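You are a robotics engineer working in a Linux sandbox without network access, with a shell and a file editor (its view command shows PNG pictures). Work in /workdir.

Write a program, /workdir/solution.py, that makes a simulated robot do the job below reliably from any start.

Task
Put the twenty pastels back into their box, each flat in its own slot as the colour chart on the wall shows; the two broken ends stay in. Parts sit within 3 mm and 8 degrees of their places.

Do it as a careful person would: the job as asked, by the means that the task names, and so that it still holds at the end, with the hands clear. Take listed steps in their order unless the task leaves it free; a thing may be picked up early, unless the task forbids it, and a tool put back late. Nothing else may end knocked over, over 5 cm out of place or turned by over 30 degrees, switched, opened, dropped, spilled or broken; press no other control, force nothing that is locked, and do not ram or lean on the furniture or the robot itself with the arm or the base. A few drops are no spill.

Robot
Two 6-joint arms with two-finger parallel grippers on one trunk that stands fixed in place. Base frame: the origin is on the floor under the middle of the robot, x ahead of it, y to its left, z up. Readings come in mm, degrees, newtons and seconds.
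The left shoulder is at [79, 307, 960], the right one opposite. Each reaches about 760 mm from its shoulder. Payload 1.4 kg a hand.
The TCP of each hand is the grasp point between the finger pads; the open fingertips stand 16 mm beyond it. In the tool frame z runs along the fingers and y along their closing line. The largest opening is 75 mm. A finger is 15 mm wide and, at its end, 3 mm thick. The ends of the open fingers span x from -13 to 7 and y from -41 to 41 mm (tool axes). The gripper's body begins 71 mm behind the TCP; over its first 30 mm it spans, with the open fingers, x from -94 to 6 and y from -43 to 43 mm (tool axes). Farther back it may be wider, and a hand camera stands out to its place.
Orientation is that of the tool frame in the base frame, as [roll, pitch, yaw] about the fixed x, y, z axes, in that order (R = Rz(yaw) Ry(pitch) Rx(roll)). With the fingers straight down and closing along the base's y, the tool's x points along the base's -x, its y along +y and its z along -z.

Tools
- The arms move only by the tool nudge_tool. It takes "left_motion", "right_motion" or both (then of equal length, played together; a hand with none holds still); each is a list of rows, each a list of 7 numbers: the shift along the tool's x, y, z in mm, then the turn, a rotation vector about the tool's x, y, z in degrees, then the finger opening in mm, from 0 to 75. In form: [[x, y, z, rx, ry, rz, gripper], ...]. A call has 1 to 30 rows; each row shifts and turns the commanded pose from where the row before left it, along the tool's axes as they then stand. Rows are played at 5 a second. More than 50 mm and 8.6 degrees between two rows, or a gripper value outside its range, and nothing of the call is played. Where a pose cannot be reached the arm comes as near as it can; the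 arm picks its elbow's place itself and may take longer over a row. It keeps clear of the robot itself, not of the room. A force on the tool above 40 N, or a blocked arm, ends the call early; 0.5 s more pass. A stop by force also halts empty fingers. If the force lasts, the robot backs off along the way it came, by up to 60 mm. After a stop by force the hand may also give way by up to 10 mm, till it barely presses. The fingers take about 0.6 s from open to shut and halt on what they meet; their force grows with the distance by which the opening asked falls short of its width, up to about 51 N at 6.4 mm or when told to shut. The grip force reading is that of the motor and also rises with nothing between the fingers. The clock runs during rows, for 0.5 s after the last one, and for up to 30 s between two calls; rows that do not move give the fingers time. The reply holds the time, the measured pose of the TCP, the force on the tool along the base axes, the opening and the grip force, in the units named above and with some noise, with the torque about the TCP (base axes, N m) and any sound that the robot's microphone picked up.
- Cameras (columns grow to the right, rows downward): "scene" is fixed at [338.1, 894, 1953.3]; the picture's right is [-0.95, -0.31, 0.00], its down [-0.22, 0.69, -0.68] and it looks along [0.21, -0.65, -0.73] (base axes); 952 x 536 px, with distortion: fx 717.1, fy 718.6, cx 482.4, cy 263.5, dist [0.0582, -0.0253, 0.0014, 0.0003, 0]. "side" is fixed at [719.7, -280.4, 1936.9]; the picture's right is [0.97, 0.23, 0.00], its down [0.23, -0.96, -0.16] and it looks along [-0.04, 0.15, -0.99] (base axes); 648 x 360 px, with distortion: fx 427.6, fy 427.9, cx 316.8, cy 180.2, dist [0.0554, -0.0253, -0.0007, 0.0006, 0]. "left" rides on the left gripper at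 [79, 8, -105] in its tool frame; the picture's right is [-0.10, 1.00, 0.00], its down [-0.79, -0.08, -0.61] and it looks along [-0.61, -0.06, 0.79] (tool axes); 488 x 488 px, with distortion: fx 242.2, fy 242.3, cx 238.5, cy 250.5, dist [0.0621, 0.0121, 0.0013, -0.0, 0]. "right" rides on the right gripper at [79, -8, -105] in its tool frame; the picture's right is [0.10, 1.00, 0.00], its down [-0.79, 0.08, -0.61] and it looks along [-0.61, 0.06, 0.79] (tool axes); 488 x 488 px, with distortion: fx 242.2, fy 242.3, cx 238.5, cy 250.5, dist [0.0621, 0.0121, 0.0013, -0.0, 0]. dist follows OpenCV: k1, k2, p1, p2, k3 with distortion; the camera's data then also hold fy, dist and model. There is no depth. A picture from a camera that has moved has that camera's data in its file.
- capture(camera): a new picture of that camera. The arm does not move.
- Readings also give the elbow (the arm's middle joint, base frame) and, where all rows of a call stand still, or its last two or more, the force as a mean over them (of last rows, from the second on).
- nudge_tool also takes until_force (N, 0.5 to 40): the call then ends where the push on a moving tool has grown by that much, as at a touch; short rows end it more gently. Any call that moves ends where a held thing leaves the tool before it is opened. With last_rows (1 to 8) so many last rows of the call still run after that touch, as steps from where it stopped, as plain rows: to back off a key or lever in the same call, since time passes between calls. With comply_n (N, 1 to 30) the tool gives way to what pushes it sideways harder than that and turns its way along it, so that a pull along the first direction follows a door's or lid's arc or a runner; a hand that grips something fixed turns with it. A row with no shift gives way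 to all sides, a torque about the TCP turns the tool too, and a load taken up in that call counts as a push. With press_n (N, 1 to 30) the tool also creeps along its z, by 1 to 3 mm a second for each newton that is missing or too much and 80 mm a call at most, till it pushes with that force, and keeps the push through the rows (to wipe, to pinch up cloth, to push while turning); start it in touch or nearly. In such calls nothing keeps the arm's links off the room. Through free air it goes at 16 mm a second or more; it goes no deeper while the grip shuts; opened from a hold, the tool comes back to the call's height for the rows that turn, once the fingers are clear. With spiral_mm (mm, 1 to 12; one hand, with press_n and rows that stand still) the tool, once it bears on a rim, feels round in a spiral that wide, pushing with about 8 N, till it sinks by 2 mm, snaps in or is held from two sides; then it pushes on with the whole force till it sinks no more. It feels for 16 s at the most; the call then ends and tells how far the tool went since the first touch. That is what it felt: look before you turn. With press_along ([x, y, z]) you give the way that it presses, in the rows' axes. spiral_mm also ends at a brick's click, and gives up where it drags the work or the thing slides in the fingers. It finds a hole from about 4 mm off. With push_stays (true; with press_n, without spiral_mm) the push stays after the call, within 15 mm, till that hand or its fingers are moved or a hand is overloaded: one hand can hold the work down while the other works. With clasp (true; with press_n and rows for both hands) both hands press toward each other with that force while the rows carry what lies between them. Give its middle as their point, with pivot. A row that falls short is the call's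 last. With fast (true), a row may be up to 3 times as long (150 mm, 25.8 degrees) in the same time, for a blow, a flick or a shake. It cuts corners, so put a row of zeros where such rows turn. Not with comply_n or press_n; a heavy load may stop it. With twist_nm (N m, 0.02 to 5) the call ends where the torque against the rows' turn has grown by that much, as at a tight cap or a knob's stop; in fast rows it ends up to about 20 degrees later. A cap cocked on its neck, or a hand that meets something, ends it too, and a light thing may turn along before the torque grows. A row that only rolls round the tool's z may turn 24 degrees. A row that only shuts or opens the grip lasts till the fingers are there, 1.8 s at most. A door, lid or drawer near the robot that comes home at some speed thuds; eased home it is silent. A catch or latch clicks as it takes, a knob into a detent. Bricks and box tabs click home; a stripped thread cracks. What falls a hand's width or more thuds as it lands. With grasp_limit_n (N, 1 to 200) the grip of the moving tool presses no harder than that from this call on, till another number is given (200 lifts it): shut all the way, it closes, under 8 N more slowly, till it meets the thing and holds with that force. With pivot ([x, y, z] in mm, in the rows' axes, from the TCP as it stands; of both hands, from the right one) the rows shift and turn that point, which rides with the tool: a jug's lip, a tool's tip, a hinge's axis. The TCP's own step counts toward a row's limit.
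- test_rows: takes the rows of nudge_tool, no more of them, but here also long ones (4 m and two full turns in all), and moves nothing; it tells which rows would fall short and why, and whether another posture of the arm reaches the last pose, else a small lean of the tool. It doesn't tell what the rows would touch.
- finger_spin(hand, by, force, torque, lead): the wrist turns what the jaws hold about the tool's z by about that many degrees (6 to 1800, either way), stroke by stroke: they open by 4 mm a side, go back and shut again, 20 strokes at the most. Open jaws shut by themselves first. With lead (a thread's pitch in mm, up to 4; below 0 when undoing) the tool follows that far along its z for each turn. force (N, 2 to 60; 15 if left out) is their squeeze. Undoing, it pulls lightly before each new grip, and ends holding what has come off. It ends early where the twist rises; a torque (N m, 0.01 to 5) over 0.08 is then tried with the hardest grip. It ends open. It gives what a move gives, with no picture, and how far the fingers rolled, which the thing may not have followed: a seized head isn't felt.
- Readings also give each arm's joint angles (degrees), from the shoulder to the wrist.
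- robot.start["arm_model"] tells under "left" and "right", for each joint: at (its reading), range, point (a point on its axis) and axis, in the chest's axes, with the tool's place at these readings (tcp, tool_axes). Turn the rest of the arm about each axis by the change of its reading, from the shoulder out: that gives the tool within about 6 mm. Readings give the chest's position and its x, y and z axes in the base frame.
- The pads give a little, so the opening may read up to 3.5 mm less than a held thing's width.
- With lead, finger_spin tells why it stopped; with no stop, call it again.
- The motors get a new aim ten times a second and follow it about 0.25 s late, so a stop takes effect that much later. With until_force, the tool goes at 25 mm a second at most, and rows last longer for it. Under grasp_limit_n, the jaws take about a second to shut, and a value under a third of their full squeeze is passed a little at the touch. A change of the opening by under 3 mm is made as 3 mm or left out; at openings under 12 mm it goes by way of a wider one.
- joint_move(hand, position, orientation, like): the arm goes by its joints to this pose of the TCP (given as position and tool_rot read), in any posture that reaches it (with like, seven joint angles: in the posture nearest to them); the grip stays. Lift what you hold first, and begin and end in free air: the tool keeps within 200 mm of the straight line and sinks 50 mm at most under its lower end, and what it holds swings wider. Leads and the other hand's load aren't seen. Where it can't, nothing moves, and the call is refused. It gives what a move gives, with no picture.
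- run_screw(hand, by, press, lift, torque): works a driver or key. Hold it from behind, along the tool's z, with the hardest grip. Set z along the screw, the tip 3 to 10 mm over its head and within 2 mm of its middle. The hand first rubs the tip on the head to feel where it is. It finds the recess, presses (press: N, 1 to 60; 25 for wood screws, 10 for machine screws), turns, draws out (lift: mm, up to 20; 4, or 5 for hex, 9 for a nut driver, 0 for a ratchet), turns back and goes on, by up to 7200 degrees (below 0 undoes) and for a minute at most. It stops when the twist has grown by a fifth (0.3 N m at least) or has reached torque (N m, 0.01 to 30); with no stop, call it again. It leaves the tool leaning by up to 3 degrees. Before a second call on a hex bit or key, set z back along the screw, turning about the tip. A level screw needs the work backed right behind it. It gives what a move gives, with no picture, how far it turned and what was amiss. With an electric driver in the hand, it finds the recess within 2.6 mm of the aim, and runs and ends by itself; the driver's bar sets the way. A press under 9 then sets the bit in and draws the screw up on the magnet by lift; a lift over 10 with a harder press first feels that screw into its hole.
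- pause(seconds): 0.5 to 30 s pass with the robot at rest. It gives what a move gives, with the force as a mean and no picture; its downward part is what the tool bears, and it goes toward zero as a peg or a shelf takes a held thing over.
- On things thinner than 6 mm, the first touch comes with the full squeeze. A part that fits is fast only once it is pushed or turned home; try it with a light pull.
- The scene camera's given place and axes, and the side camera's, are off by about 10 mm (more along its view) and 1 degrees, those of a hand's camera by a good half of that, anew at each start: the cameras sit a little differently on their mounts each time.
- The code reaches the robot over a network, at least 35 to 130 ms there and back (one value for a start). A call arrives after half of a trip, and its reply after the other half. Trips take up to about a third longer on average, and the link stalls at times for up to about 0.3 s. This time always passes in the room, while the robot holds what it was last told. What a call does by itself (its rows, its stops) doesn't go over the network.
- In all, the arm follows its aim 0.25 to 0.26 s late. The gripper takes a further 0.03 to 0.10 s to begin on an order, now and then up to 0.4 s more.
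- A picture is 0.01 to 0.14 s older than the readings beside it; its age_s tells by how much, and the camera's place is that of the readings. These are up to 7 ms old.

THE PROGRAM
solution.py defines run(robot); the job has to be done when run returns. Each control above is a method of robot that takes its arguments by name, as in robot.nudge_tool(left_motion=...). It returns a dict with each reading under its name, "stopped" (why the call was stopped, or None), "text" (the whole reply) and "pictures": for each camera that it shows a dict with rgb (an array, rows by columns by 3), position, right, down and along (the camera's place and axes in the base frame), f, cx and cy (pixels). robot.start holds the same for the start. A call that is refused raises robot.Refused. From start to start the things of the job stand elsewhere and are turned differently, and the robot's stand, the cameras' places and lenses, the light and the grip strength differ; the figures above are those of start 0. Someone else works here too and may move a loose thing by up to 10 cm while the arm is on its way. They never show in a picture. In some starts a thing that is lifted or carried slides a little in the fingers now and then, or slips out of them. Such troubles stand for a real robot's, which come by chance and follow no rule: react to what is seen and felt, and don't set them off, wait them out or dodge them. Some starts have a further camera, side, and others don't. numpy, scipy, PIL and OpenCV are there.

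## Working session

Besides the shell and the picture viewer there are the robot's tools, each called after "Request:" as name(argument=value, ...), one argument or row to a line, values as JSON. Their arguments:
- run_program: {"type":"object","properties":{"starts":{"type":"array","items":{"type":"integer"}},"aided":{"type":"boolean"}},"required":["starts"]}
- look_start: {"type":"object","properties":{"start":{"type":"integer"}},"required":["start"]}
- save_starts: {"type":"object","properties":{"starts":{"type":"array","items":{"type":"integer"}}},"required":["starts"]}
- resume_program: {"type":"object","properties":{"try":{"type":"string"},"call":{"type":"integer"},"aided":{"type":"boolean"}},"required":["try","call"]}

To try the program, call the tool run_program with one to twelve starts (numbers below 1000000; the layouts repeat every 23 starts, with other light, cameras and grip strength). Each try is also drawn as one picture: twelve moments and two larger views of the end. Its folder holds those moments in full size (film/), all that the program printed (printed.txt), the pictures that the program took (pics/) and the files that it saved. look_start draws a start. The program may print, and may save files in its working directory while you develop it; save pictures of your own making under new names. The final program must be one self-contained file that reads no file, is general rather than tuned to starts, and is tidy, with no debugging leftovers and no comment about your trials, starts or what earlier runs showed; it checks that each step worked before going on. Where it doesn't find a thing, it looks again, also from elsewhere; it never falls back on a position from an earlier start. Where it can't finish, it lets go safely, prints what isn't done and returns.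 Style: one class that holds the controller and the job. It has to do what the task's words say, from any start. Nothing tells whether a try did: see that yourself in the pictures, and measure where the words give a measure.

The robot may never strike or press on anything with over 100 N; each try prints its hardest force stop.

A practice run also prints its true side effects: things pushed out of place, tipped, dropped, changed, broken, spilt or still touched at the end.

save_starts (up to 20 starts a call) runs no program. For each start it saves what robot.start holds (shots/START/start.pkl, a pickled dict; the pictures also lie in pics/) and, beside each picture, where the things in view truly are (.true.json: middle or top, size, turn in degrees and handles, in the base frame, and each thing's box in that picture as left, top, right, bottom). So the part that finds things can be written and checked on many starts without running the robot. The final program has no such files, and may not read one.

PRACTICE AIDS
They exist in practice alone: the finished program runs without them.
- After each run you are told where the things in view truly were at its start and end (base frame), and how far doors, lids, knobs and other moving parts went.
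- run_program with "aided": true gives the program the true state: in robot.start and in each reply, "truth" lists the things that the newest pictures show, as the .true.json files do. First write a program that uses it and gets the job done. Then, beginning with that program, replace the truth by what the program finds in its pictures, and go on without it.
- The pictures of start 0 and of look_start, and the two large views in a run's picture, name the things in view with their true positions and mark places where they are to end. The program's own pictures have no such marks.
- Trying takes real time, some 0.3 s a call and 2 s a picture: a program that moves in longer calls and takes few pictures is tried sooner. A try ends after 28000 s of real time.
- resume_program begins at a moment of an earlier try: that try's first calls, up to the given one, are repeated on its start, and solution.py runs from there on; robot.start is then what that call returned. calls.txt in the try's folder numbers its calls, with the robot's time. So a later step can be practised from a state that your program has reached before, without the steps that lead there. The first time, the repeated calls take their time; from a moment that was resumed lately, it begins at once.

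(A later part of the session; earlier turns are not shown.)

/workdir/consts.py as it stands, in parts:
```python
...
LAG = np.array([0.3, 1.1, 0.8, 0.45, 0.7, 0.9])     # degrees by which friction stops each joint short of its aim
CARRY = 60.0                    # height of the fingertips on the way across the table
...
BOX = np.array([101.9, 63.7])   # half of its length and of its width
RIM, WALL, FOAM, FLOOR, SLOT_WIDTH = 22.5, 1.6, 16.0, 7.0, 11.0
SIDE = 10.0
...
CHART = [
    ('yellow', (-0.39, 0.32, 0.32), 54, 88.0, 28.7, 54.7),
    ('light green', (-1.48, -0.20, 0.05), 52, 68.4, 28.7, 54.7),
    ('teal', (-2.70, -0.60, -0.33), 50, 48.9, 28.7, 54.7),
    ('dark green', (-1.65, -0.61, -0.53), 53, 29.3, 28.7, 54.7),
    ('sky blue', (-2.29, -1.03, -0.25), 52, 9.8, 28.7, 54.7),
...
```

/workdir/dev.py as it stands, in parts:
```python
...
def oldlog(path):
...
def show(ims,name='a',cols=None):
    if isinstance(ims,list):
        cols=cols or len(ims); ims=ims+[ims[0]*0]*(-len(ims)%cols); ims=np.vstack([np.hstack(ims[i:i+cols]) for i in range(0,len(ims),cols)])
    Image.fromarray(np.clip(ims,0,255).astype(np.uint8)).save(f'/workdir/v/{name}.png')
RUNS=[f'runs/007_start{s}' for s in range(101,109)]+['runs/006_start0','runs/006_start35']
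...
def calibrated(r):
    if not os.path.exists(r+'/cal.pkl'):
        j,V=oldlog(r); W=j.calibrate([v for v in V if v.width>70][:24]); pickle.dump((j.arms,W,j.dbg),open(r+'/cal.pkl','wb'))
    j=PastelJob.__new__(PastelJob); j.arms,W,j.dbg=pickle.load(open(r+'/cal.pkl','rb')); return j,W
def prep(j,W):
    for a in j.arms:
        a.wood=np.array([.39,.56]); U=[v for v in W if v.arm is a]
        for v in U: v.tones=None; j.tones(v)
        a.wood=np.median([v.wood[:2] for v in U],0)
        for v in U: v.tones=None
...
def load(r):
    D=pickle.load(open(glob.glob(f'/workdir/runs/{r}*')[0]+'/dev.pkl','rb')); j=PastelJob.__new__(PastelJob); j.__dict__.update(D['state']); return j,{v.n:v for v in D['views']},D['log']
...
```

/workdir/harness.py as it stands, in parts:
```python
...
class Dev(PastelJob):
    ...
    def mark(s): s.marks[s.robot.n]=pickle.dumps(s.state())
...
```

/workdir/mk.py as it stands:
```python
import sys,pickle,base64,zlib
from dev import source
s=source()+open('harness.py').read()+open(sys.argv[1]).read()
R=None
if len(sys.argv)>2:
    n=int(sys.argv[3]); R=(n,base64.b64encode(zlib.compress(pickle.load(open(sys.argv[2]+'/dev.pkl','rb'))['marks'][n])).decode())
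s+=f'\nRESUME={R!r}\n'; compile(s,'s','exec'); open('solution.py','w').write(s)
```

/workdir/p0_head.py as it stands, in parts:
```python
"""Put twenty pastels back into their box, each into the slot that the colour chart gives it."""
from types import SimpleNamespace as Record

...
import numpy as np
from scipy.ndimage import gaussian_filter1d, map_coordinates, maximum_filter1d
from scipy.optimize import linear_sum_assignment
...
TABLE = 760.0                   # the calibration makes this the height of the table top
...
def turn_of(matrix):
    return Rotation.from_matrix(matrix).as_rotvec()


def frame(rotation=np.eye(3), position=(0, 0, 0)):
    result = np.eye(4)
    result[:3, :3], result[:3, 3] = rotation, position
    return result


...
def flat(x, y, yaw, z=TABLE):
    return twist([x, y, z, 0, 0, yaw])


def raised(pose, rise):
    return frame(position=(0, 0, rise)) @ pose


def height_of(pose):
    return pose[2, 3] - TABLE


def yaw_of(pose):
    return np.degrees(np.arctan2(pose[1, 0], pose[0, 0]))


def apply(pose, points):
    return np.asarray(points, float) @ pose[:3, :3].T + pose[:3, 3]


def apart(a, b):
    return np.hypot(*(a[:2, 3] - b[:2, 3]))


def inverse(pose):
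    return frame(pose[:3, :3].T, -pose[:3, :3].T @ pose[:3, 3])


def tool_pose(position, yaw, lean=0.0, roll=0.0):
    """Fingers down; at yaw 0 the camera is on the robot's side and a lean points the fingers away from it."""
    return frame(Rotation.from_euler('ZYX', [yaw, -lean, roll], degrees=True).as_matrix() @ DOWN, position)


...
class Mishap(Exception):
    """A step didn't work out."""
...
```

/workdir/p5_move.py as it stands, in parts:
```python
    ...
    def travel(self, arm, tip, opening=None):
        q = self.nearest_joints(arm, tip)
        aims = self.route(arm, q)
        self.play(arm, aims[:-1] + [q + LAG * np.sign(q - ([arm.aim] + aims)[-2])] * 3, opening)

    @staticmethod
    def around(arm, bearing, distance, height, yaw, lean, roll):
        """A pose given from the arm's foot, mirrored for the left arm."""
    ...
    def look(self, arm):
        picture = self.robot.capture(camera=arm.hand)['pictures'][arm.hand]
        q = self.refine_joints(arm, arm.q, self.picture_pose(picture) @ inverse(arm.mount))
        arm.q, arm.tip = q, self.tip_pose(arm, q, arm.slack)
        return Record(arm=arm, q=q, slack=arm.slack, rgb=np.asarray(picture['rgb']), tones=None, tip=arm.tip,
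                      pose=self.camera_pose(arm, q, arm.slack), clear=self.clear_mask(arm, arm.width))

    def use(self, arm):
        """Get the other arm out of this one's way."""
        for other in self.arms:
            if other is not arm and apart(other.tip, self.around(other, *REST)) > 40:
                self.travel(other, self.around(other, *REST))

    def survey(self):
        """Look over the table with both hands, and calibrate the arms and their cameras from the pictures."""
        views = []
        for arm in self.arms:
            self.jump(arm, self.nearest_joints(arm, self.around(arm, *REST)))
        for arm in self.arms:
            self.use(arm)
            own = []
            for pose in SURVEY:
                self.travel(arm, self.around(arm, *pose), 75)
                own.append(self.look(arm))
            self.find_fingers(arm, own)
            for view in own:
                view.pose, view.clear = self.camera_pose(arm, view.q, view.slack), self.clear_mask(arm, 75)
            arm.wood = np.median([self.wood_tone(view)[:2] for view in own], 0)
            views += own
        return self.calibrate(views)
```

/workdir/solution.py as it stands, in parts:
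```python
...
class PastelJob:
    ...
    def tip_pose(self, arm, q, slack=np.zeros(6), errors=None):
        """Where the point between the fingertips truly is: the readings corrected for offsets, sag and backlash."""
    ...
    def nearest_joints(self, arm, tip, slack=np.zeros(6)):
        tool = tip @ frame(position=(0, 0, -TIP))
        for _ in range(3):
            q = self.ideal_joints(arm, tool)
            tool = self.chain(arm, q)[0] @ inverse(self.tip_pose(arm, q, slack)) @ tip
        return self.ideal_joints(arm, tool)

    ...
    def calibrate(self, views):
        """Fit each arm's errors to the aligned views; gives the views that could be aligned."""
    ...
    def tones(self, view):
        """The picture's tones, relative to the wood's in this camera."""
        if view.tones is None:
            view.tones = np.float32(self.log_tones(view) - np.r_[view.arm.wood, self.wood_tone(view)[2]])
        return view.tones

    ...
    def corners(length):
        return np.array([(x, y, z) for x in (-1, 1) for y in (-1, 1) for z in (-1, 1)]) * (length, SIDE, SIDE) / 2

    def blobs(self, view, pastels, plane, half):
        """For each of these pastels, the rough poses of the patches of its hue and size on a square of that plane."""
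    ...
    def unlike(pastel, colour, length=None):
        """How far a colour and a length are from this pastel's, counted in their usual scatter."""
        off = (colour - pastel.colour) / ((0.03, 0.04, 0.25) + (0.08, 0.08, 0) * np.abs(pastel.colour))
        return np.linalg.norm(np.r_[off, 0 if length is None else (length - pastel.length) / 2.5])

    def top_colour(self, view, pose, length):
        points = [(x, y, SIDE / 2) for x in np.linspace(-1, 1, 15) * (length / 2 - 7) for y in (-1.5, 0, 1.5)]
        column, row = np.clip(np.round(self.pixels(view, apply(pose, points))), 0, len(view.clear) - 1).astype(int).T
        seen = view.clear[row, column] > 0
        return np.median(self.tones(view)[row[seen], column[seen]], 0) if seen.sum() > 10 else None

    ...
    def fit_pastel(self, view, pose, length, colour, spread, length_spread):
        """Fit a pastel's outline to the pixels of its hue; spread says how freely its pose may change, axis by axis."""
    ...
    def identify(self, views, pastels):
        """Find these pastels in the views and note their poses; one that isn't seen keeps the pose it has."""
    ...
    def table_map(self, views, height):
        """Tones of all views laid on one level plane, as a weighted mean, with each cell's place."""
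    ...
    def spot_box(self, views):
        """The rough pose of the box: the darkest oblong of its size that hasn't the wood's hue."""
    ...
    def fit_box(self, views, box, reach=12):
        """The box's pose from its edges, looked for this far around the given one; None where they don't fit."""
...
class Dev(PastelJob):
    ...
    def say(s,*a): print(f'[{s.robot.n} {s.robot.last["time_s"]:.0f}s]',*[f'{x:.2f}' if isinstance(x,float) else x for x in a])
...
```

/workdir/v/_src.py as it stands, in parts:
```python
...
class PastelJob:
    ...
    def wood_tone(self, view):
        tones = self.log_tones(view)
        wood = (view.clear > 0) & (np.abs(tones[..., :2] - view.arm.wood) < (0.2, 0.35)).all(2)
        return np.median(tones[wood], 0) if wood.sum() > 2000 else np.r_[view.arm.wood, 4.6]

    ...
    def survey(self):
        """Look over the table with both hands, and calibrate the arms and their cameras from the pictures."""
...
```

```bash
cd /workdir
sed -i 's/^LAG = np.array(\[[^]]*\])/LAG = np.array([0.27, 1.05, 0.7, 0.65, 0.78, 0.6])/' consts.py
cat >> consts.py <<'EOF'

BITE = 4.5                      # how far a held pastel stands out below the fingertips
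GRIP = 20.0
ROLL, PITCH = 12.0, 4.0         # a pastel goes into its slot with one corner ahead
EOF
python3 - <<'EOF'
s=open('p5_move.py').read()
s=s.replace('''    @staticmethod
    def around(''','''    def settle(self, arm, tip, opening=None):
        """Go the last bit to a pose: each joint takes a run-up and is aimed beyond its goal by what friction keeps back."""
        way = np.sign(self.nearest_joints(arm, tip) - arm.q)
        q = self.nearest_joints(arm, tip, -0.8 * way)
        start = q - way * np.maximum(np.abs(q - arm.q), 1.0)
        back = [start - way * LAG * (np.abs(q - arm.q) < 1.0)] * 2
        self.play(arm, back + list(np.linspace(start, q, 6) + way * LAG) + [q + way * LAG], opening)

    def push(self, arm, tips, opening=None, **options):
        """Lead the hand through these poses against whatever resists, with the joints' friction made up for."""
        aims, last = [], arm.q
        for tip in tips:
            q = self.nearest_joints(arm, tip, arm.slack)
            aims.append(q + LAG * np.clip((q - last) / 0.2, -1, 1))
        self.play(arm, aims, opening, **options)

    def rise(self, arm, height, opening=None):
        q = self.nearest_joints(arm, raised(arm.tip, height - height_of(arm.tip)))
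        lag = LAG * np.clip((q - arm.q) / 0.5, -1, 1)
        self.play(arm, [aim + lag for aim in self.way(arm, arm.q, q, 1.5) + [q]], opening)

    def fingers(self, arm, opening, rows=3, **options):
        """Move the fingers, with the arm resting where it is."""
        self.play(arm, [arm.q] * rows, opening, **options)

    @staticmethod
    def around(''')
s=s.replace("        return self.calibrate(views)\n","""        views = self.calibrate(views)
        for arm in self.arms:
            arm.tip = self.tip_pose(arm, arm.q, arm.slack)
        return views
""")
open('p5_move.py','w').write(s)
EOF
cat > p6_plan.py <<'EOF'
    # ------------------------------------------------------------------ planning

    def map_table(self, views):
        """Note for each place how far it is from the table's edge and from the things that are not of the job."""
        tones, seen, self.grid = self.table_map(views, TABLE)
        free = seen & (np.abs(tones[..., :2]) < (0.25, 0.38)).all(2)
        free |= self.box_distance(self.box, self.grid) < 12
        for pastel in self.pastels:
            if pastel.pose is not None:
                free |= self.pastel_distance(pastel, self.grid) < 10
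        free = cv2.morphologyEx(np.uint8(free), cv2.MORPH_CLOSE, np.ones((4, 4)))
        self.room = 4 * (distance_transform_edt(free) - distance_transform_edt(1 - free))

    def table_room(self, points):
        return map_coordinates(self.room, ((points[..., :2] - self.grid[0, 0, :2]) / 4).T, order=1).T

    @staticmethod
    def box_distance(box, points):
        return (np.abs(apply(inverse(box), points)[..., :2]) - BOX).max(-1)

    @staticmethod
    def pastel_distance(pastel, points):
        local = apply(inverse(pastel.pose), points)
        return np.hypot(np.maximum(np.abs(local[..., 0]) - pastel.length / 2 + 3, 0), local[..., 1]) - SIDE / 2

    def loose_room(self, points, pastel, boxes):
        """How far points are from the other pastels on the table and from the box at these poses."""
        return np.min([self.box_distance(box, points) for box in boxes]
                      + [self.pastel_distance(other, points) for other in self.pastels
                         if other is not pastel and other.pose is not None and not other.home], 0)

    @staticmethod
    def grasp_pose(pose, grasp):
        height = TABLE + BITE + 6 * abs(np.sin(np.radians(grasp.lean)))
        return tool_pose((*pose[:2, 3], height), yaw_of(pose) + grasp.turn, grasp.lean, grasp.roll)

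    def grasp_ease(self, pose, grasp):
        tip = self.grasp_pose(pose, grasp)
        ease = self.ease(grasp.arm, raised(tip, 25))
        return ease if ease < 0 else min(ease, self.ease(grasp.arm, tip))

    def grasp_opening(self, pastel, grasp):
        """The opening that leaves the fingers most room around the pastel, and that room."""
        tip = self.grasp_pose(pastel.pose, grasp)
        width = pastel.length + 3 if grasp.turn % 180 else SIDE
        options = []
        for play in (10, 8, 6, 4):
            points = apply(tip, [(x, side * (width / 2 + play + 4), 0) for x in (-12, 0, 10) for side in (-1, 1)])
            options.append((min(play, self.loose_room(points, pastel, [self.box]).min()), min(width + 2 * play, 75)))
        return max(options)[::-1]

    @staticmethod
    def slot_pose(box, pastel, entry, tilt, back=(0, 0), rise=0.0):
        """The pastel with its leading corner in the slot's corner, at the foam's top, or set back and raised from there."""
        rotation = Rotation.from_euler('YX', tilt * entry.corner * (ROLL, -PITCH), degrees=True).as_matrix()
        corner = pastel.slot + entry.corner * (np.array([SLOT_WIDTH, pastel.slot_length]) / 2 - back)
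        middle = np.r_[-entry.corner * (SIDE, pastel.length + 1.5) / 2, SIDE / 2]
        return box @ frame(rotation, (*corner, FOAM + rise)) @ flat(*middle[:2], entry.turn, middle[2])

    def find_entry(self, box, pastel, arm, lean):
        """How this arm can best bring the pastel into its slot, holding it with that lean; None if it can't."""
        hold = inverse(self.grasp_pose(np.eye(4), Record(turn=0, lean=lean, roll=0))) @ flat(0, 0, 0, TABLE + SIDE / 2)
        drift = apply(inverse(self.work), box[:3, 3])[:2]
        options = []
        for turn, across, along in product((90, -90), (1, -1), (1, -1)):
            entry = Record(turn=turn, corner=np.array([across, along]))
            if across * pastel.slot[0] > 80 and across < 0:
                continue
            ease = np.inf
            for tilt, rise in ((1, 20), (1, 0), (0.5, -4)):
                if ease > 0:
                    ease = min(ease, self.ease(arm, self.slot_pose(box, pastel, entry, tilt, (3, 3), rise) @ inverse(hold)))
            if ease > 0:
                entry.merit = min(ease, 8) - 0.2 * entry.corner @ drift
                options.append(entry)
        return max(options, key=lambda entry: entry.merit, default=None)

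    def least_lean(self, box, pastel):
        """The arm that reaches the pastel's slot with the least lean, and that lean."""
        for lean in LEANS:
            entries = [(self.find_entry(box, pastel, arm, lean), arm) for arm in self.arms]
            merits = [(entry.merit, arm) for entry, arm in entries if entry]
            if merits:
                return max(merits, key=lambda option: option[0])[1], lean
        return None, 90

    def plan_work(self):
        """Choose where the box has to be drawn for the arms to reach all of its slots."""
        outline = np.array([(x * BOX[0], y * BOX[1], 0) for x in np.linspace(-1, 1, 9) for y in (-1, 1)])
        options = []
        for slant in (0, -0.09, 0.09, -0.18, 0.18):
            poses = []
            for distance in range(0, 400, 8):
                pose = self.home @ flat(-distance, slant * distance, 0, 0)
                room = self.table_room(apply(pose, outline if slant else outline[:2] * (1, 0.6, 1)))
                if distance > 30 and room.min() < 1:
                    break
                poses.append((distance, pose))
            for distance, pose in poses[::-4][:3]:
                self.work = pose
                lean = max(abs(self.least_lean(pose, self.pastels[k])[1]) for k in (0, 10))
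                options.append((lean + 50 * abs(slant) + 0.02 * distance, pose))
        self.work = min(options, key=lambda option: option[0])[1]

    def lane(self):
        """Poses of the box on its way to where it is filled."""
        return [frame(self.work[:3, :3], place) for place in np.linspace(self.box[:3, 3], self.work[:3, 3], 12)]

    def plan_placing(self, pastel):
        """A grasp by which the pastel can go straight into its slot, or None."""
        options = []
        for lean in LEANS:
            for arm, turn in product(self.arms, (0, 180)):
                grasp = Record(arm=arm, turn=turn, lean=lean, roll=0)
                ease = self.grasp_ease(pastel.pose, grasp)
                entry = ease > 0 and self.grasp_opening(pastel, grasp)[1] > 1 and self.find_entry(self.box, pastel, arm, lean)
                if entry:
                    options.append((min(ease, 6) + entry.merit - 0.4 * abs(lean), grasp))
        return max(options, key=lambda option: option[0], default=(0, None))[1]

    def plan_ferrying(self, pastel):
        """A grasp, and a free spot where it can lay the pastel for the arm that reaches its slot best."""
        grasps = []
        for arm, turn, lean, roll in product(self.arms, (0, 180, 90, 270), (0, 14, 26, 38, -14, -26), (0, 10, -10)):
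            grasp = Record(arm=arm, turn=turn, lean=lean, roll=roll)
            ease = self.grasp_ease(pastel.pose, grasp)
            if ease > 0:
                room = self.grasp_opening(pastel, grasp)[1]
                grasps.append((abs(lean) + 1.5 * abs(roll) + 20 * bool(turn % 180) - 2 * min(ease, 6) - 8 * min(room, 5), grasp))
        boxes = self.lane()
        placer, lean = self.least_lean(boxes[-1], pastel)
        placer, lean = (placer, lean) if placer else (self.arms[1], 0)
        places = self.grid[::4, ::4].reshape(-1, 3)
        places = places[self.table_room(places) > 25]
        for _, grasp in sorted(grasps, key=lambda option: option[0])[:6]:
            spots = []
            for yaw in range(0, 180, 30):
                points = places[:, None] + apply(flat(0, 0, yaw, 0), [(x, 0, 0) for x in (-25, -12, 0, 12, 25)])
                room = np.minimum(self.loose_room(points, pastel, boxes), self.table_room(points) - 10).min(1)
                far = np.max([np.hypot(*(places - arm.point[0])[:, :2].T) for arm in (grasp.arm, placer)], 0)
                cost = np.abs(far - 400) + 0.2 * np.hypot(*(places - self.work[:3, 3])[:, :2].T) - 12 * np.minimum(room, 32)
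                spots += [(cost[k], flat(*places[k, :2], yaw, TABLE + SIDE / 2)) for k in np.nonzero(room > 22)[0]]
            for _, spot in sorted(spots, key=lambda option: option[0])[:400]:
                if any(self.grasp_ease(spot, Record(arm=placer, turn=turn, lean=lean, roll=0)) > 3 for turn in (0, 180)):
                    for pose in (spot, spot @ flat(0, 0, 180, 0)):
                        if self.grasp_ease(pose, Record(arm=grasp.arm, turn=grasp.turn, lean=grasp.lean, roll=0)) > 2:
                            return grasp, pose
        raise Mishap(f'there is no way to fetch the {pastel.name} pastel')

EOF
cat > p7_act.py <<'EOF'
    # ------------------------------------------------------------------ handling the pastels

    def find_near(self, view, pastel):
        """The pastel's pose on the table, as seen from close by around where it was; None if it isn't there."""
        poses = [pose for _, pose in self.blobs(view, [pastel], flat(*pastel.pose[:2, 3], 0, TABLE + SIDE / 2), 70)]
        for pose in sorted(poses, key=lambda pose: apart(pose, pastel.pose)) + [pastel.pose]:
            colour = self.top_colour(view, pose, pastel.length)
            seen = colour is not None and self.fit_pastel(view, pose, pastel.length, colour, (5, 5, 0, 0, 0, 8), 3)
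            if seen and seen.misfit < 0.2 and self.unlike(pastel, colour, seen.length) < 4:
                pastel.seen = seen
                return seen.pose @ flat(0, 0, 180 * (seen.pose[:2, 0] @ pastel.pose[:2, 0] < 0), 0)
        return None

    def pick(self, pastel, grasp):
        arm = grasp.arm
        self.use(arm)
        self.travel(arm, raised(self.grasp_pose(pastel.pose, grasp), 30), self.grasp_opening(pastel, grasp)[0])
        expected, pastel.pose = pastel.pose, self.find_near(self.look(arm), pastel)
        if pastel.pose is None or apart(pastel.pose, expected) > 12 or pastel.pose[:2, 0] @ expected[:2, 0] < 0.97:
            raise Mishap(f'the {pastel.name} pastel is not where it was')
        goal, aim = self.grasp_pose(pastel.pose, grasp), 0.0
        for _ in range(4):
            self.settle(arm, raised(goal, aim))
            miss = arm.tip[2, 3] - goal[2, 3]
            self.say('settle', apply(inverse(goal), arm.tip[:3, 3]), 'z', miss, np.degrees(turn_of(goal[:3, :3].T @ arm.tip[:3, :3])))
            if -0.8 < miss < 1.3:
                break
            aim -= 0.6 * miss
            self.rise(arm, 28)
        self.fingers(arm, 0, 7, grasp_limit_n=GRIP)
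        hold = inverse(arm.tip) @ pastel.pose
        nominal = inverse(self.grasp_pose(pastel.pose, Record(turn=grasp.turn, lean=grasp.lean, roll=0))) @ pastel.pose
        arm.held = Record(pastel=pastel, grasp=grasp, pose=frame(nominal[:3, :3], hold[:3, 3] * (1, 0, 1)))
        self.say('grip', arm.width, self.robot.last[arm.hand + '_gripper_force'], 'hold', hold[:3, 3])
        self.rise(arm, 40)
        self.say('lifted', arm.width)

    def lay(self, arm, pose):
        tip = pose @ inverse(arm.held.pose)
        self.travel(arm, raised(tip, 25))
        self.settle(arm, raised(tip, -1))
        pastel = arm.held.pastel
        pastel.pose = flat(*(arm.tip @ arm.held.pose)[:2, 3], yaw_of(arm.tip @ arm.held.pose), TABLE + SIDE / 2)
        self.say('lay', height_of(arm.tip @ arm.held.pose) - 5)
        self.fingers(arm, min(arm.width + 16, 75))
        arm.held = None
        self.rise(arm, 40)

    def ferry(self, pastel):
        grasp, spot = self.plan_ferrying(pastel)
        self.say('ferry', pastel.name, grasp.arm.hand, grasp.turn, grasp.lean, grasp.roll, pastel.pose[:2, 3], spot[:2, 3])
        self.pick(pastel, grasp)
        self.look(grasp.arm)
        self.lay(grasp.arm, spot)

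    # ------------------------------------------------------------------ handling the box

    def watch(self, place, yaw=0):
        """A picture of this place of the table from the nearer arm."""
        arm = min(self.arms, key=lambda arm: np.hypot(*(place[:2] - arm.point[0, :2])))
        x, y = place[:2] - arm.point[0, :2]
        lean = np.clip((np.hypot(x, y) - 450) / 4, 0, 30) if yaw == 0 else 0
        self.use(arm)
        self.travel(arm, self.around(arm, -arm.side * np.degrees(np.arctan2(y, x)), np.clip(np.hypot(x, y), 300, 470 + 3.3 * lean),
                                     105, yaw, lean, 0), 75)
        return self.look(arm)

    def find_box(self):
        views = []
        for yaw in (0, 60, -60):
            views.append(self.watch(self.box[:3, 3], yaw))
            box = self.fit_box(views, self.box)
            box = self.fit_box(views, self.spot_box(views)) if box is None else box
            if box is not None:
                self.box = box
                return
        raise Mishap('the box is not where it was')

    def stroke(self, start, goal, along, height):
        """The arm, and its poses from first to last, for leading the box by both fingertips at this place of it."""
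        def tip(box, lean):
            return box @ tool_pose((along + 6 * np.cos(np.radians(lean)), 0, height + 6 * np.sin(np.radians(lean))), 0, lean)

        options = []
        for arm in self.arms:
            leans = [next((lean for lean in range(30, 47, 2) if self.ease(arm, tip(box, lean)) > 0), None) for box in (start, goal)]
            if None not in leans:
                options.append((sum(leans) + 0.01 * arm.side * -start[1, 3], arm, leans))
        if not options:
            return None, None
        _, arm, leans = min(options, key=lambda option: option[0])
        change = inverse(start) @ goal
        return arm, [tip(start @ frame(turn(part * turn_of(change[:3, :3])), part * change[:3, 3]), np.interp(part, (0, 1), leans))
                     for part in np.linspace(0, 1, int(apart(start, goal) / 11) + 2)]

    def pull_box(self):
        arm, tips = self.stroke(self.box, self.work, self.pastels[9].slot[0], FOAM - 5)
        if arm is None:
            raise Mishap('the box is out of reach')
        self.use(arm)
        self.travel(arm, raised(tips[0], 30), 64)
        box = self.fit_box([self.look(arm)], self.box)
        self.say('pull', arm.hand, None if box is None else apply(inverse(self.box), box[:3, 3]), np.degrees(np.arcsin(tips[0][0, 2])))
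        self.settle(arm, raised(tips[0], -5))
        self.say('down', apply(inverse(tips[0]), arm.tip[:3, 3]), height_of(arm.tip) - height_of(tips[0]))
        self.look(arm)
        self.push(arm, [raised(tip, -7) for tip in tips + tips[-1:]])
        self.say('end', arm.tip[:3, 3] - tips[-1][:3, 3])
        self.look(arm)
        self.fingers(arm, 64, 1)
        self.rise(arm, CARRY)
        self.box = self.work
        self.find_box()

EOF
sed -i 's/^from scipy.ndimage import /from scipy.ndimage import distance_transform_edt, /; s/^from types import/from itertools import product\nfrom types import/' p0_head.py
echo "LEANS = (0, 8, -8, 15, -15, 22, 28)" >> consts.py
cat > t38.py <<'EOF'
from dev import *
out=[]
for r in RUNS[:8]+['008_start109','008_start110','008_start111']:
    if r[0]=='r':
        j,W=calibrated(r); prep(j,W); j.pastels=[Record(index=k,name=n,colour=np.array(c),length=L,slot=np.array([x,y],float),slot_length=sl,home=False,pose=None) for k,(n,c,L,x,y,sl) in enumerate(CHART)]
        a2=oldlog(r)[0].arms
        for a,b in zip(j.arms,a2):
            for k in('wrist','links','signs','size'): setattr(a,k,getattr(b,k))
        j.identify(W,j.pastels); b0=j.spot_box(W); b=j.fit_box(W,b0); j.box=b0 if b is None else b
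    else: j,V,L=load(r); W=list(V.values())
    j.home=j.box; j.map_table(W); t=time.time(); j.plan_work(); t1=time.time()-t
    im=np.ascontiguousarray(np.dstack([np.uint8(np.where(j.room>0,120,30))]*3).repeat(2,0).repeat(2,1)); px=lambda P:np.int32((np.array(P)[...,:2]-(160,-660))[...,::-1]/2)
    rect=lambda b,c:cv2.polylines(im,[px(apply(b,np.c_[BOX*[(1,1),(1,-1),(-1,-1),(-1,1)],np.zeros(4)]))],True,c)
    seg=lambda p,c:cv2.polylines(im,[px(apply(p.pose,[(-p.length/2,0,0),(p.length/2,0,0)]))],False,c,3)
    rect(j.home,(255,255,0)); rect(j.work,(0,255,0)); s=''
    for p in j.pastels: seg(p,(0,0,0))
    lane=[p for p in j.pastels if min(j.box_distance(b,apply(p.pose,j.corners(p.length))).min() for b in j.lane())<14]
    def ferry(p,c):
        g,spot=j.plan_ferrying(p); cv2.line(im,px(p.pose[:2,3]),px(spot[:2,3]),c); p.pose=spot; seg(p,c); return f' {g.arm.hand[0]}{g.turn%180 and "E" or ""}{g.lean}{g.roll and "r" or ""}'
    for p in lane: s+=ferry(p,(255,100,100))
    arm,tips=j.stroke(j.box,j.work,j.pastels[9].slot[0],FOAM-5); s+=f' | pull {arm and (arm.hand,round(np.degrees(np.arcsin(tips[0][0,2]))))} |'
    j.box=j.work
    for p in sorted(j.pastels,key=lambda p:p.slot[0]):
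        g=j.plan_placing(p)
        if g is None: s+=' ('+ferry(p,(100,200,255)).strip()+')'; g=j.plan_placing(p)
        s+=f' {g.arm.hand[0].upper()}{g.lean}' if g else ' FAIL'; p.home=True
    print(r[-3:],j.home[:2,3],j.work[:2,3],f'{t1:.0f}s {time.time()-t:.0f}s',s,flush=True); out.append(im[::-1,::-1])
show(out,cols=3)
EOF
python3 t38.py
```

```text
Traceback (most recent call last):
  File "/workdir/t38.py", line 5, in <module>
    j,W=calibrated(r); prep(j,W); j.pastels=[Record(index=k,name=n,colour=np.array(c),length=L,slot=np.array([x,y],float),slot_length=sl,home=False,pose=None) for k,(n,c,L,x,y,sl) in enumerate(CHART)]
                       ~~~~^^^^^
  File "/workdir/dev.py", line 41, in prep
    a.wood=np.median([v.wood[:2] for v in U],0)
                      ^^^^^^
AttributeError: 'types.SimpleNamespace' object has no attribute 'wood'
```

View /workdir/v/a.png

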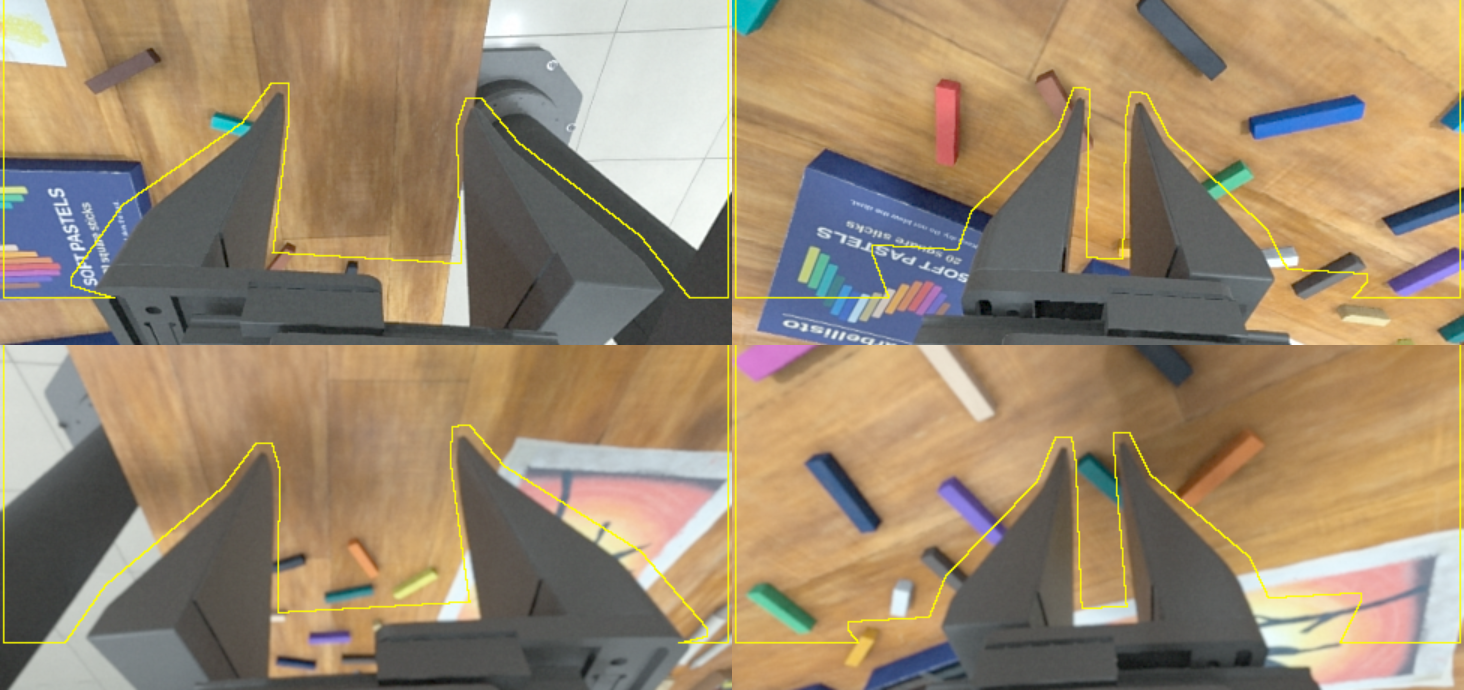

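```bash
cd /workdir && python3 - <<'EOF'
s=open('dev.py').read()
a=s.index("        for v in U: v.tones=None; j.tones(v)"); b=s.index("        for v in U: v.tones=None\ndef simil")
s=s[:a]+"        a.wood=np.median([j.wood_tone(v)[:2] for v in U],0)\n"+s[b:]
open('dev.py','w').write(s)
EOF
python3 t38.py
```

```text
101 [730.39 -56.58] [458.55 -66.12] 2s 7s  r14 r0 r0 r0r r0r | pull ('right', 36) | L8 R22 R0 R0 L22 L15 L8 R8 R0 R8 R0 L22 L15 R0 R0 L28 R8 (l26) R0 L28 R0
102 [629.46  48.66] [397.75  37.15] 1s 5s  l0 r0 l0 l0 l0 | pull ('left', 30) | L0 L0 R0 R0 L0 R0 L0 L0 R0 R0 L0 L0 L0 L0 R8 L0 L0 (l38) R0 L0 L8
103 [682.62 -49.93] [442.95 -62.41] 1s 10s  r0r l0 l0 r14 r0 r0 | pull ('right', 30) | L0 R0 R0 R0 L0 R0 L0 L8 R8 R0 R0 L15 L8 L22 R8 R0 R8 L28 L22 R0
104 [726.53 -149.97] [518.81 -160.69] 1s 7s  r0 r0 r0 r0 r0 r0 | pull ('right', 30) | (l0) R0 R8 R22 R22 L28 R15 R0 (l14) R0 R0 R8 (r0r) R0 R0 R0 R0 R0 R0 R0 R0 R-8 R0
105 [680.80  -7.87] [416.99 -17.94] 1s 11s  l0r l0 r0r l14 r14 r0 l14 | pull ('right', 34) | L0 L0 L15 R0 L0 R0 R0 L0 L0 L0 R0 R0 L0 R0 R8 R0 L0 R0 L8 R0
106 [728.55  -0.24] [464.81 -11.88] 2s 10s  l14 l26 r0r r14 | pull ('right', 44) | L0 R0 L0 R15 R0 R0 (l0r) L0 R0 L0 R0 (l0r) L0 L15 L0 R0 R22 L22 R-8 R0 L22 (r0r) R-8
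107 [676.87  54.62] [445.14  43.47] 1s 8s  l0 l0 l0 l0 l0 l0r | pull ('left', 30) | L0 L15 R0 R0 L0 L0 L0 L0 L0 L0 L0 L0 L0 R0 R22 L8 R28 R8 L8 R0
108 [630.20 -99.38] [430.41 -108.58] 1s 7s  r0 r0 r0 r0 l0 r0 | pull ('right', 30) | L8 R0 R0 R0 L0 R0 L8 L22 R0 R0 R0 R0 R0 R0 R0 R0 R0 R0 L28 R0
109 [631.42  54.64] [431.80  42.41] 1s 6s  l0 l0 l14 l0 l0 l0 | pull ('left', 30) | L0 L0 L0 R0 L0 L0 R0 L0 R8 R0 L0 L0 L0 R0 R22 L8 R22 R8 L8 L15Traceback (most recent call last):
  File "/workdir/t38.py", line 20, in <module>
    for p in lane: s+=ferry(p,(255,100,100))
                      ~~~~~^^^^^^^^^^^^^^^^^
  File "/workdir/t38.py", line 19, in ferry
    g,spot=j.plan_ferrying(p); cv2.line(im,px(p.pose[:2,3]),px(spot[:2,3]),c); p.pose=spot; seg(p,c); return f' {g.arm.hand[0]}{g.turn%180 and "E" or ""}{g.lean}{g.roll and "r" or ""}'
           ~~~~~~~~~~~~~~~^^^
  File "/workdir/v/_src.py", line 917, in plan_ferrying
    raise Mishap(f'there is no way to fetch the {pastel.name} pastel')
dev.Mishap: there is no way to fetch the umber pastel
```

```bash
cd /workdir && python3 - <<'EOF'
s=open('p6_plan.py').read()
a=s.index("    def least_lean("); b=s.index("    def plan_work")
s=s[:a]+'''    def placers(self, box, pastel):
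        """For each arm that reaches the pastel's slot, the grasp with the least lean that does."""
        leans = [next((lean for lean in LEANS if self.find_entry(box, pastel, arm, lean)), None) for arm in self.arms]
        return [Record(arm=arm, turn=0, lean=lean, roll=0) for arm, lean in zip(self.arms, leans) if lean is not None]

'''+s[b:]
s=s.replace("lean = max(abs(self.least_lean(pose, self.pastels[k])[1]) for k in (0, 10))","lean = max(min((abs(grasp.lean) for grasp in self.placers(pose, self.pastels[k])), default=90) for k in (0, 10))")
a=s.index("    def plan_ferrying(")
s=s[:a]+'''    def find_spot(self, pastel, grasp, placer):
        """A free pose on the table where the one grasp can lay the pastel and the other take it, or None."""
        places = self.grid[::4, ::4].reshape(-1, 3)
        far = np.max([np.hypot(*(places - arm.point[0])[:, :2].T) for arm in (grasp.arm, placer.arm)], 0)
        usable = (self.table_room(places) > 25) & (far < 620)
        places, far, boxes, spots = places[usable], far[usable], self.lane(), []
        for yaw in range(0, 180, 30):
            points = places[:, None] + apply(flat(0, 0, yaw, 0), [(x, 0, 0) for x in (-25, -12, 0, 12, 25)])
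            room = np.minimum(self.loose_room(points, pastel, boxes), self.table_room(points) - 10).min(1)
            cost = np.abs(far - 400) + 0.2 * np.hypot(*(places - self.work[:3, 3])[:, :2].T) - 12 * np.minimum(room, 32)
            spots += [(cost[k], flat(*places[k, :2], yaw, TABLE + SIDE / 2)) for k in np.nonzero(room > 22)[0]]
        level = Record(arm=grasp.arm, turn=grasp.turn, lean=grasp.lean, roll=0)
        for _, spot in sorted(spots, key=lambda option: option[0])[:300]:
            poses = (spot, spot @ flat(0, 0, 180, 0))
            if any(self.grasp_ease(pose, placer) > 3 for pose in poses):
                for pose in poses:
                    if self.grasp_ease(pose, level) > 2:
                        return pose
        return None

    def plan_ferrying(self, pastel):
        """A grasp, and a free spot where it can lay the pastel, if possible for an arm that reaches its slot."""
        grasps = []
        for arm, turn, lean, roll in product(self.arms, (0, 180, 90, 270), (0, 14, 26, 38, -14, -26), (0, 10, -10)):
            grasp = Record(arm=arm, turn=turn, lean=lean, roll=roll)
            ease = self.grasp_ease(pastel.pose, grasp)
            if ease > 0:
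                room = self.grasp_opening(pastel, grasp)[1]
                grasps.append((abs(lean) + 1.5 * abs(roll) + 20 * bool(turn % 180) - 2 * min(ease, 6) - 8 * min(room, 5), grasp))
        placers = self.placers(self.lane()[-1], pastel)
        options = [(cost + 0.7 * abs(placer.lean) + 6 * (placer.arm is not grasp.arm), grasp, placer)
                   for cost, grasp in sorted(grasps, key=lambda option: option[0])[:5] for placer in placers]
        options += [(cost + 100, grasp, Record(arm=grasp.arm, turn=0, lean=0, roll=0)) for cost, grasp in grasps]
        for _, grasp, placer in sorted(options, key=lambda option: option[0])[:14]:
            spot = self.find_spot(pastel, grasp, placer)
            if spot is not None:
                return grasp, spot
        raise Mishap(f'there is no way to fetch the {pastel.name} pastel')

'''
open('p6_plan.py','w').write(s)
EOF
sed -i "s/for r in RUNS\[:8\]+/for r in [RUNS[0],RUNS[3],RUNS[5]]+/" t38.py; python3 t38.py; wc -l p?_*.py
```

```text
101 [730.39 -56.58] [458.55 -66.12] 3s 7s  r14 r0 r0 r0r r0r | pull ('right', 36) | L8 R22 R0 R0 L22 L15 L8 R8 R0 R8 R0 L22 L15 R0 R0 L28 R8 (l26) R0 L28 R0
104 [726.53 -149.97] [518.81 -160.69] 2s 8s  r0 r0 r0 r0 r0 r0 | pull ('right', 30) | (l0) R0 R8 R22 R22 L28 R15 R0 (l14) R0 R0 R8 (r0r) R0 R0 R0 R0 R0 R0 R0 R0 R-8 R0
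106 [728.55  -0.24] [464.81 -11.88] 3s 8s  r0 l26 r0r r14 | pull ('right', 44) | L0 R0 L0 R15 R0 R0 (l0r) L0 R0 L0 R0 (l0r) L0 L15 R15 R0 R22 L22 R-8 R0 L22 (r0r) R-8
109 [631.42  54.64] [431.80  42.41] 1s 6s  l0 l0 l14 r0 l0 l0 | pull ('left', 30) | L0 L0 L0 R0 L0 L0 R0 L0 R8 R0 L0 L0 L0 R0 R22 R8 R22 R8 L8 L15
110 [727.86   0.46] [466.43 -59.60] 3s 8s  r26 l26 r14 r0 r14 r26 r0 | pull ('right', 42) | L28 R0 R0 R0 R0 R0 L0 R8 R0 R0 L8 L22 L15 L28 R8 R0 R15 (l0) R0 R0 R0
111 [732.46 -90.92] [501.21 -109.65] 3s 8s  r0 r0 r0 r0 r0 r0 r14 r-26 | pull ('right', 30) | L22 R0 L15 R0 R0 (r38) R0 L28 R0 R0 R0 R0 R0 R28 R0 R0 R0 R0 R0 R28 R0
   92 p0_head.py
  107 p1_arm.py
  163 p2_calib.py
  129 p3_pastel.py
   94 p4_box.py
  123 p5_move.py
  155 p6_plan.py
  114 p7_act.py
  977 total
```

View /workdir/v/a.png

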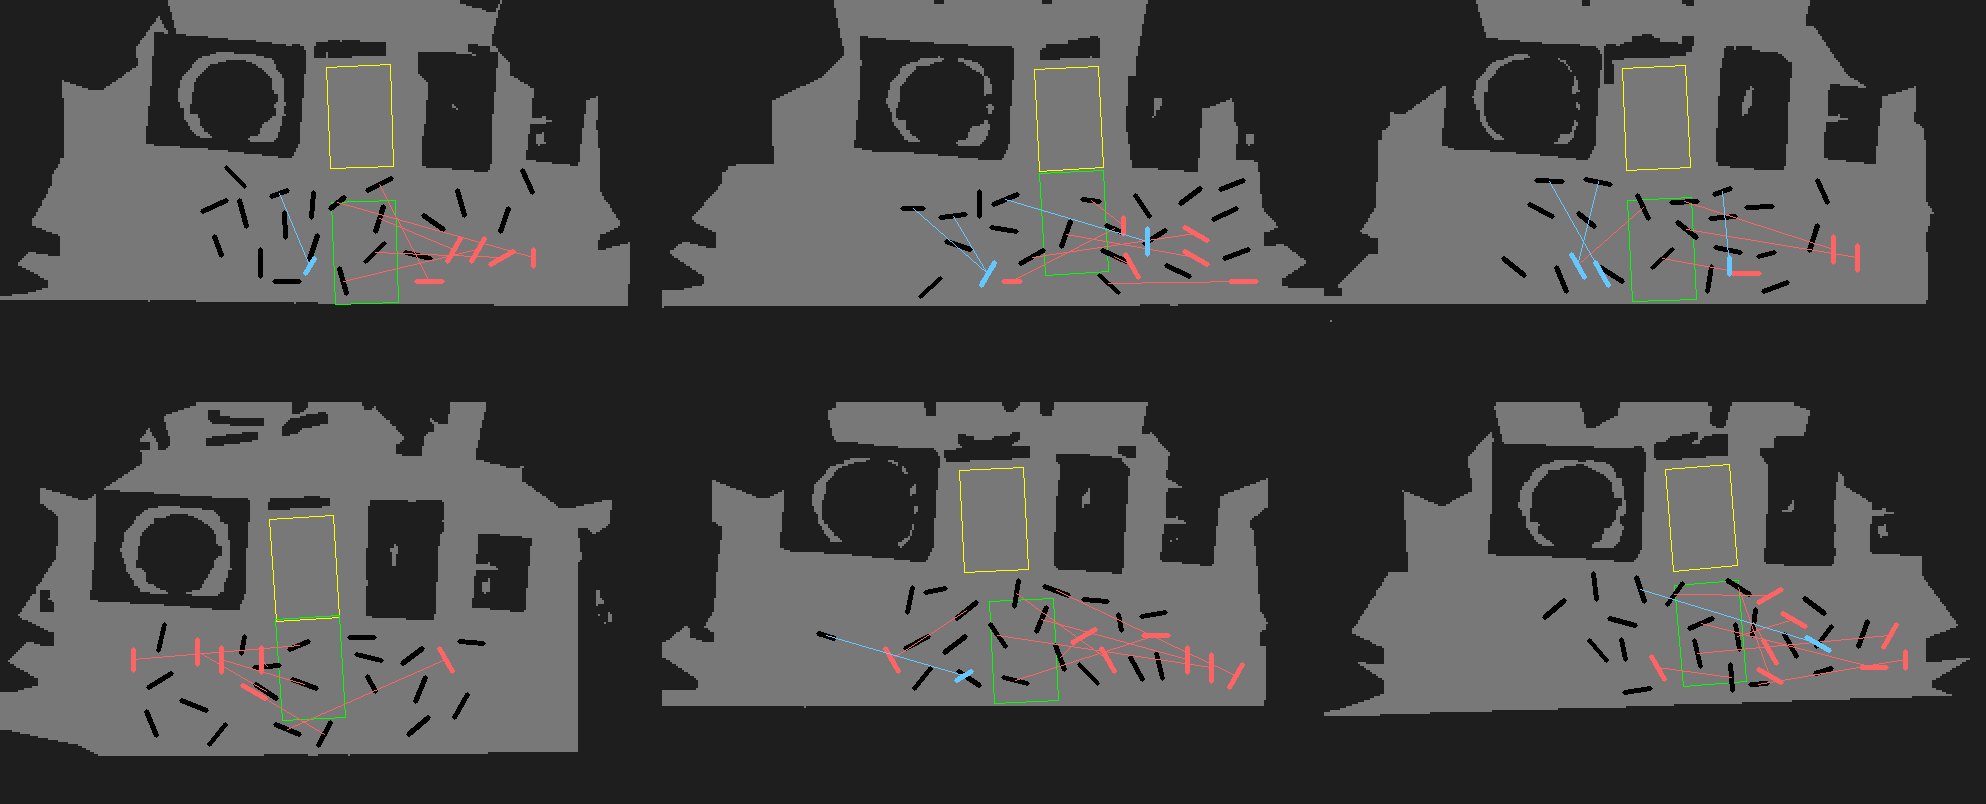

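```bash
cd /workdir && cat > x2.py <<'EOF'
def experiment(j):
    W=j.survey(); j.identify(W,j.pastels); b0=j.spot_box(W); b=j.fit_box(W,b0); j.home=j.box=b0 if b is None else b
    j.map_table(W); j.plan_work(); j.say('missing',[p.name for p in j.pastels if p.pose is None],j.home[:2,3],j.work[:2,3]); j.mark()
    for p in j.pastels:
        if min(j.box_distance(b,apply(p.pose,j.corners(p.length))).min() for b in j.lane())<14: j.ferry(p)
    j.mark(); j.pull_box(); j.say('box',apply(inverse(j.work),j.box[:3,3]),yaw_of(j.box)-yaw_of(j.work)); j.mark()
    for arm in j.arms:
        j.use(arm)
        for u,v,yaw,lean in [(-60,0,0,0),(0,0,0,0),(60,0,0,10),(-55,-20,90,0),(0,-20,90,0),(55,-20,90,5),(-50,20,90,-10),(40,20,90,-5),(0,0,135,0),(-60,0,135,0)]:
            G=j.box@tool_pose((u,-arm.side*v,42),-arm.side*yaw,lean)
            if j.ease(arm,G)>0: j.travel(arm,G,75); j.look(arm)
        j.rise(arm,100)
    j.mark()
EOF
python3 mk.py x2.py
```

```text
(no output)
```

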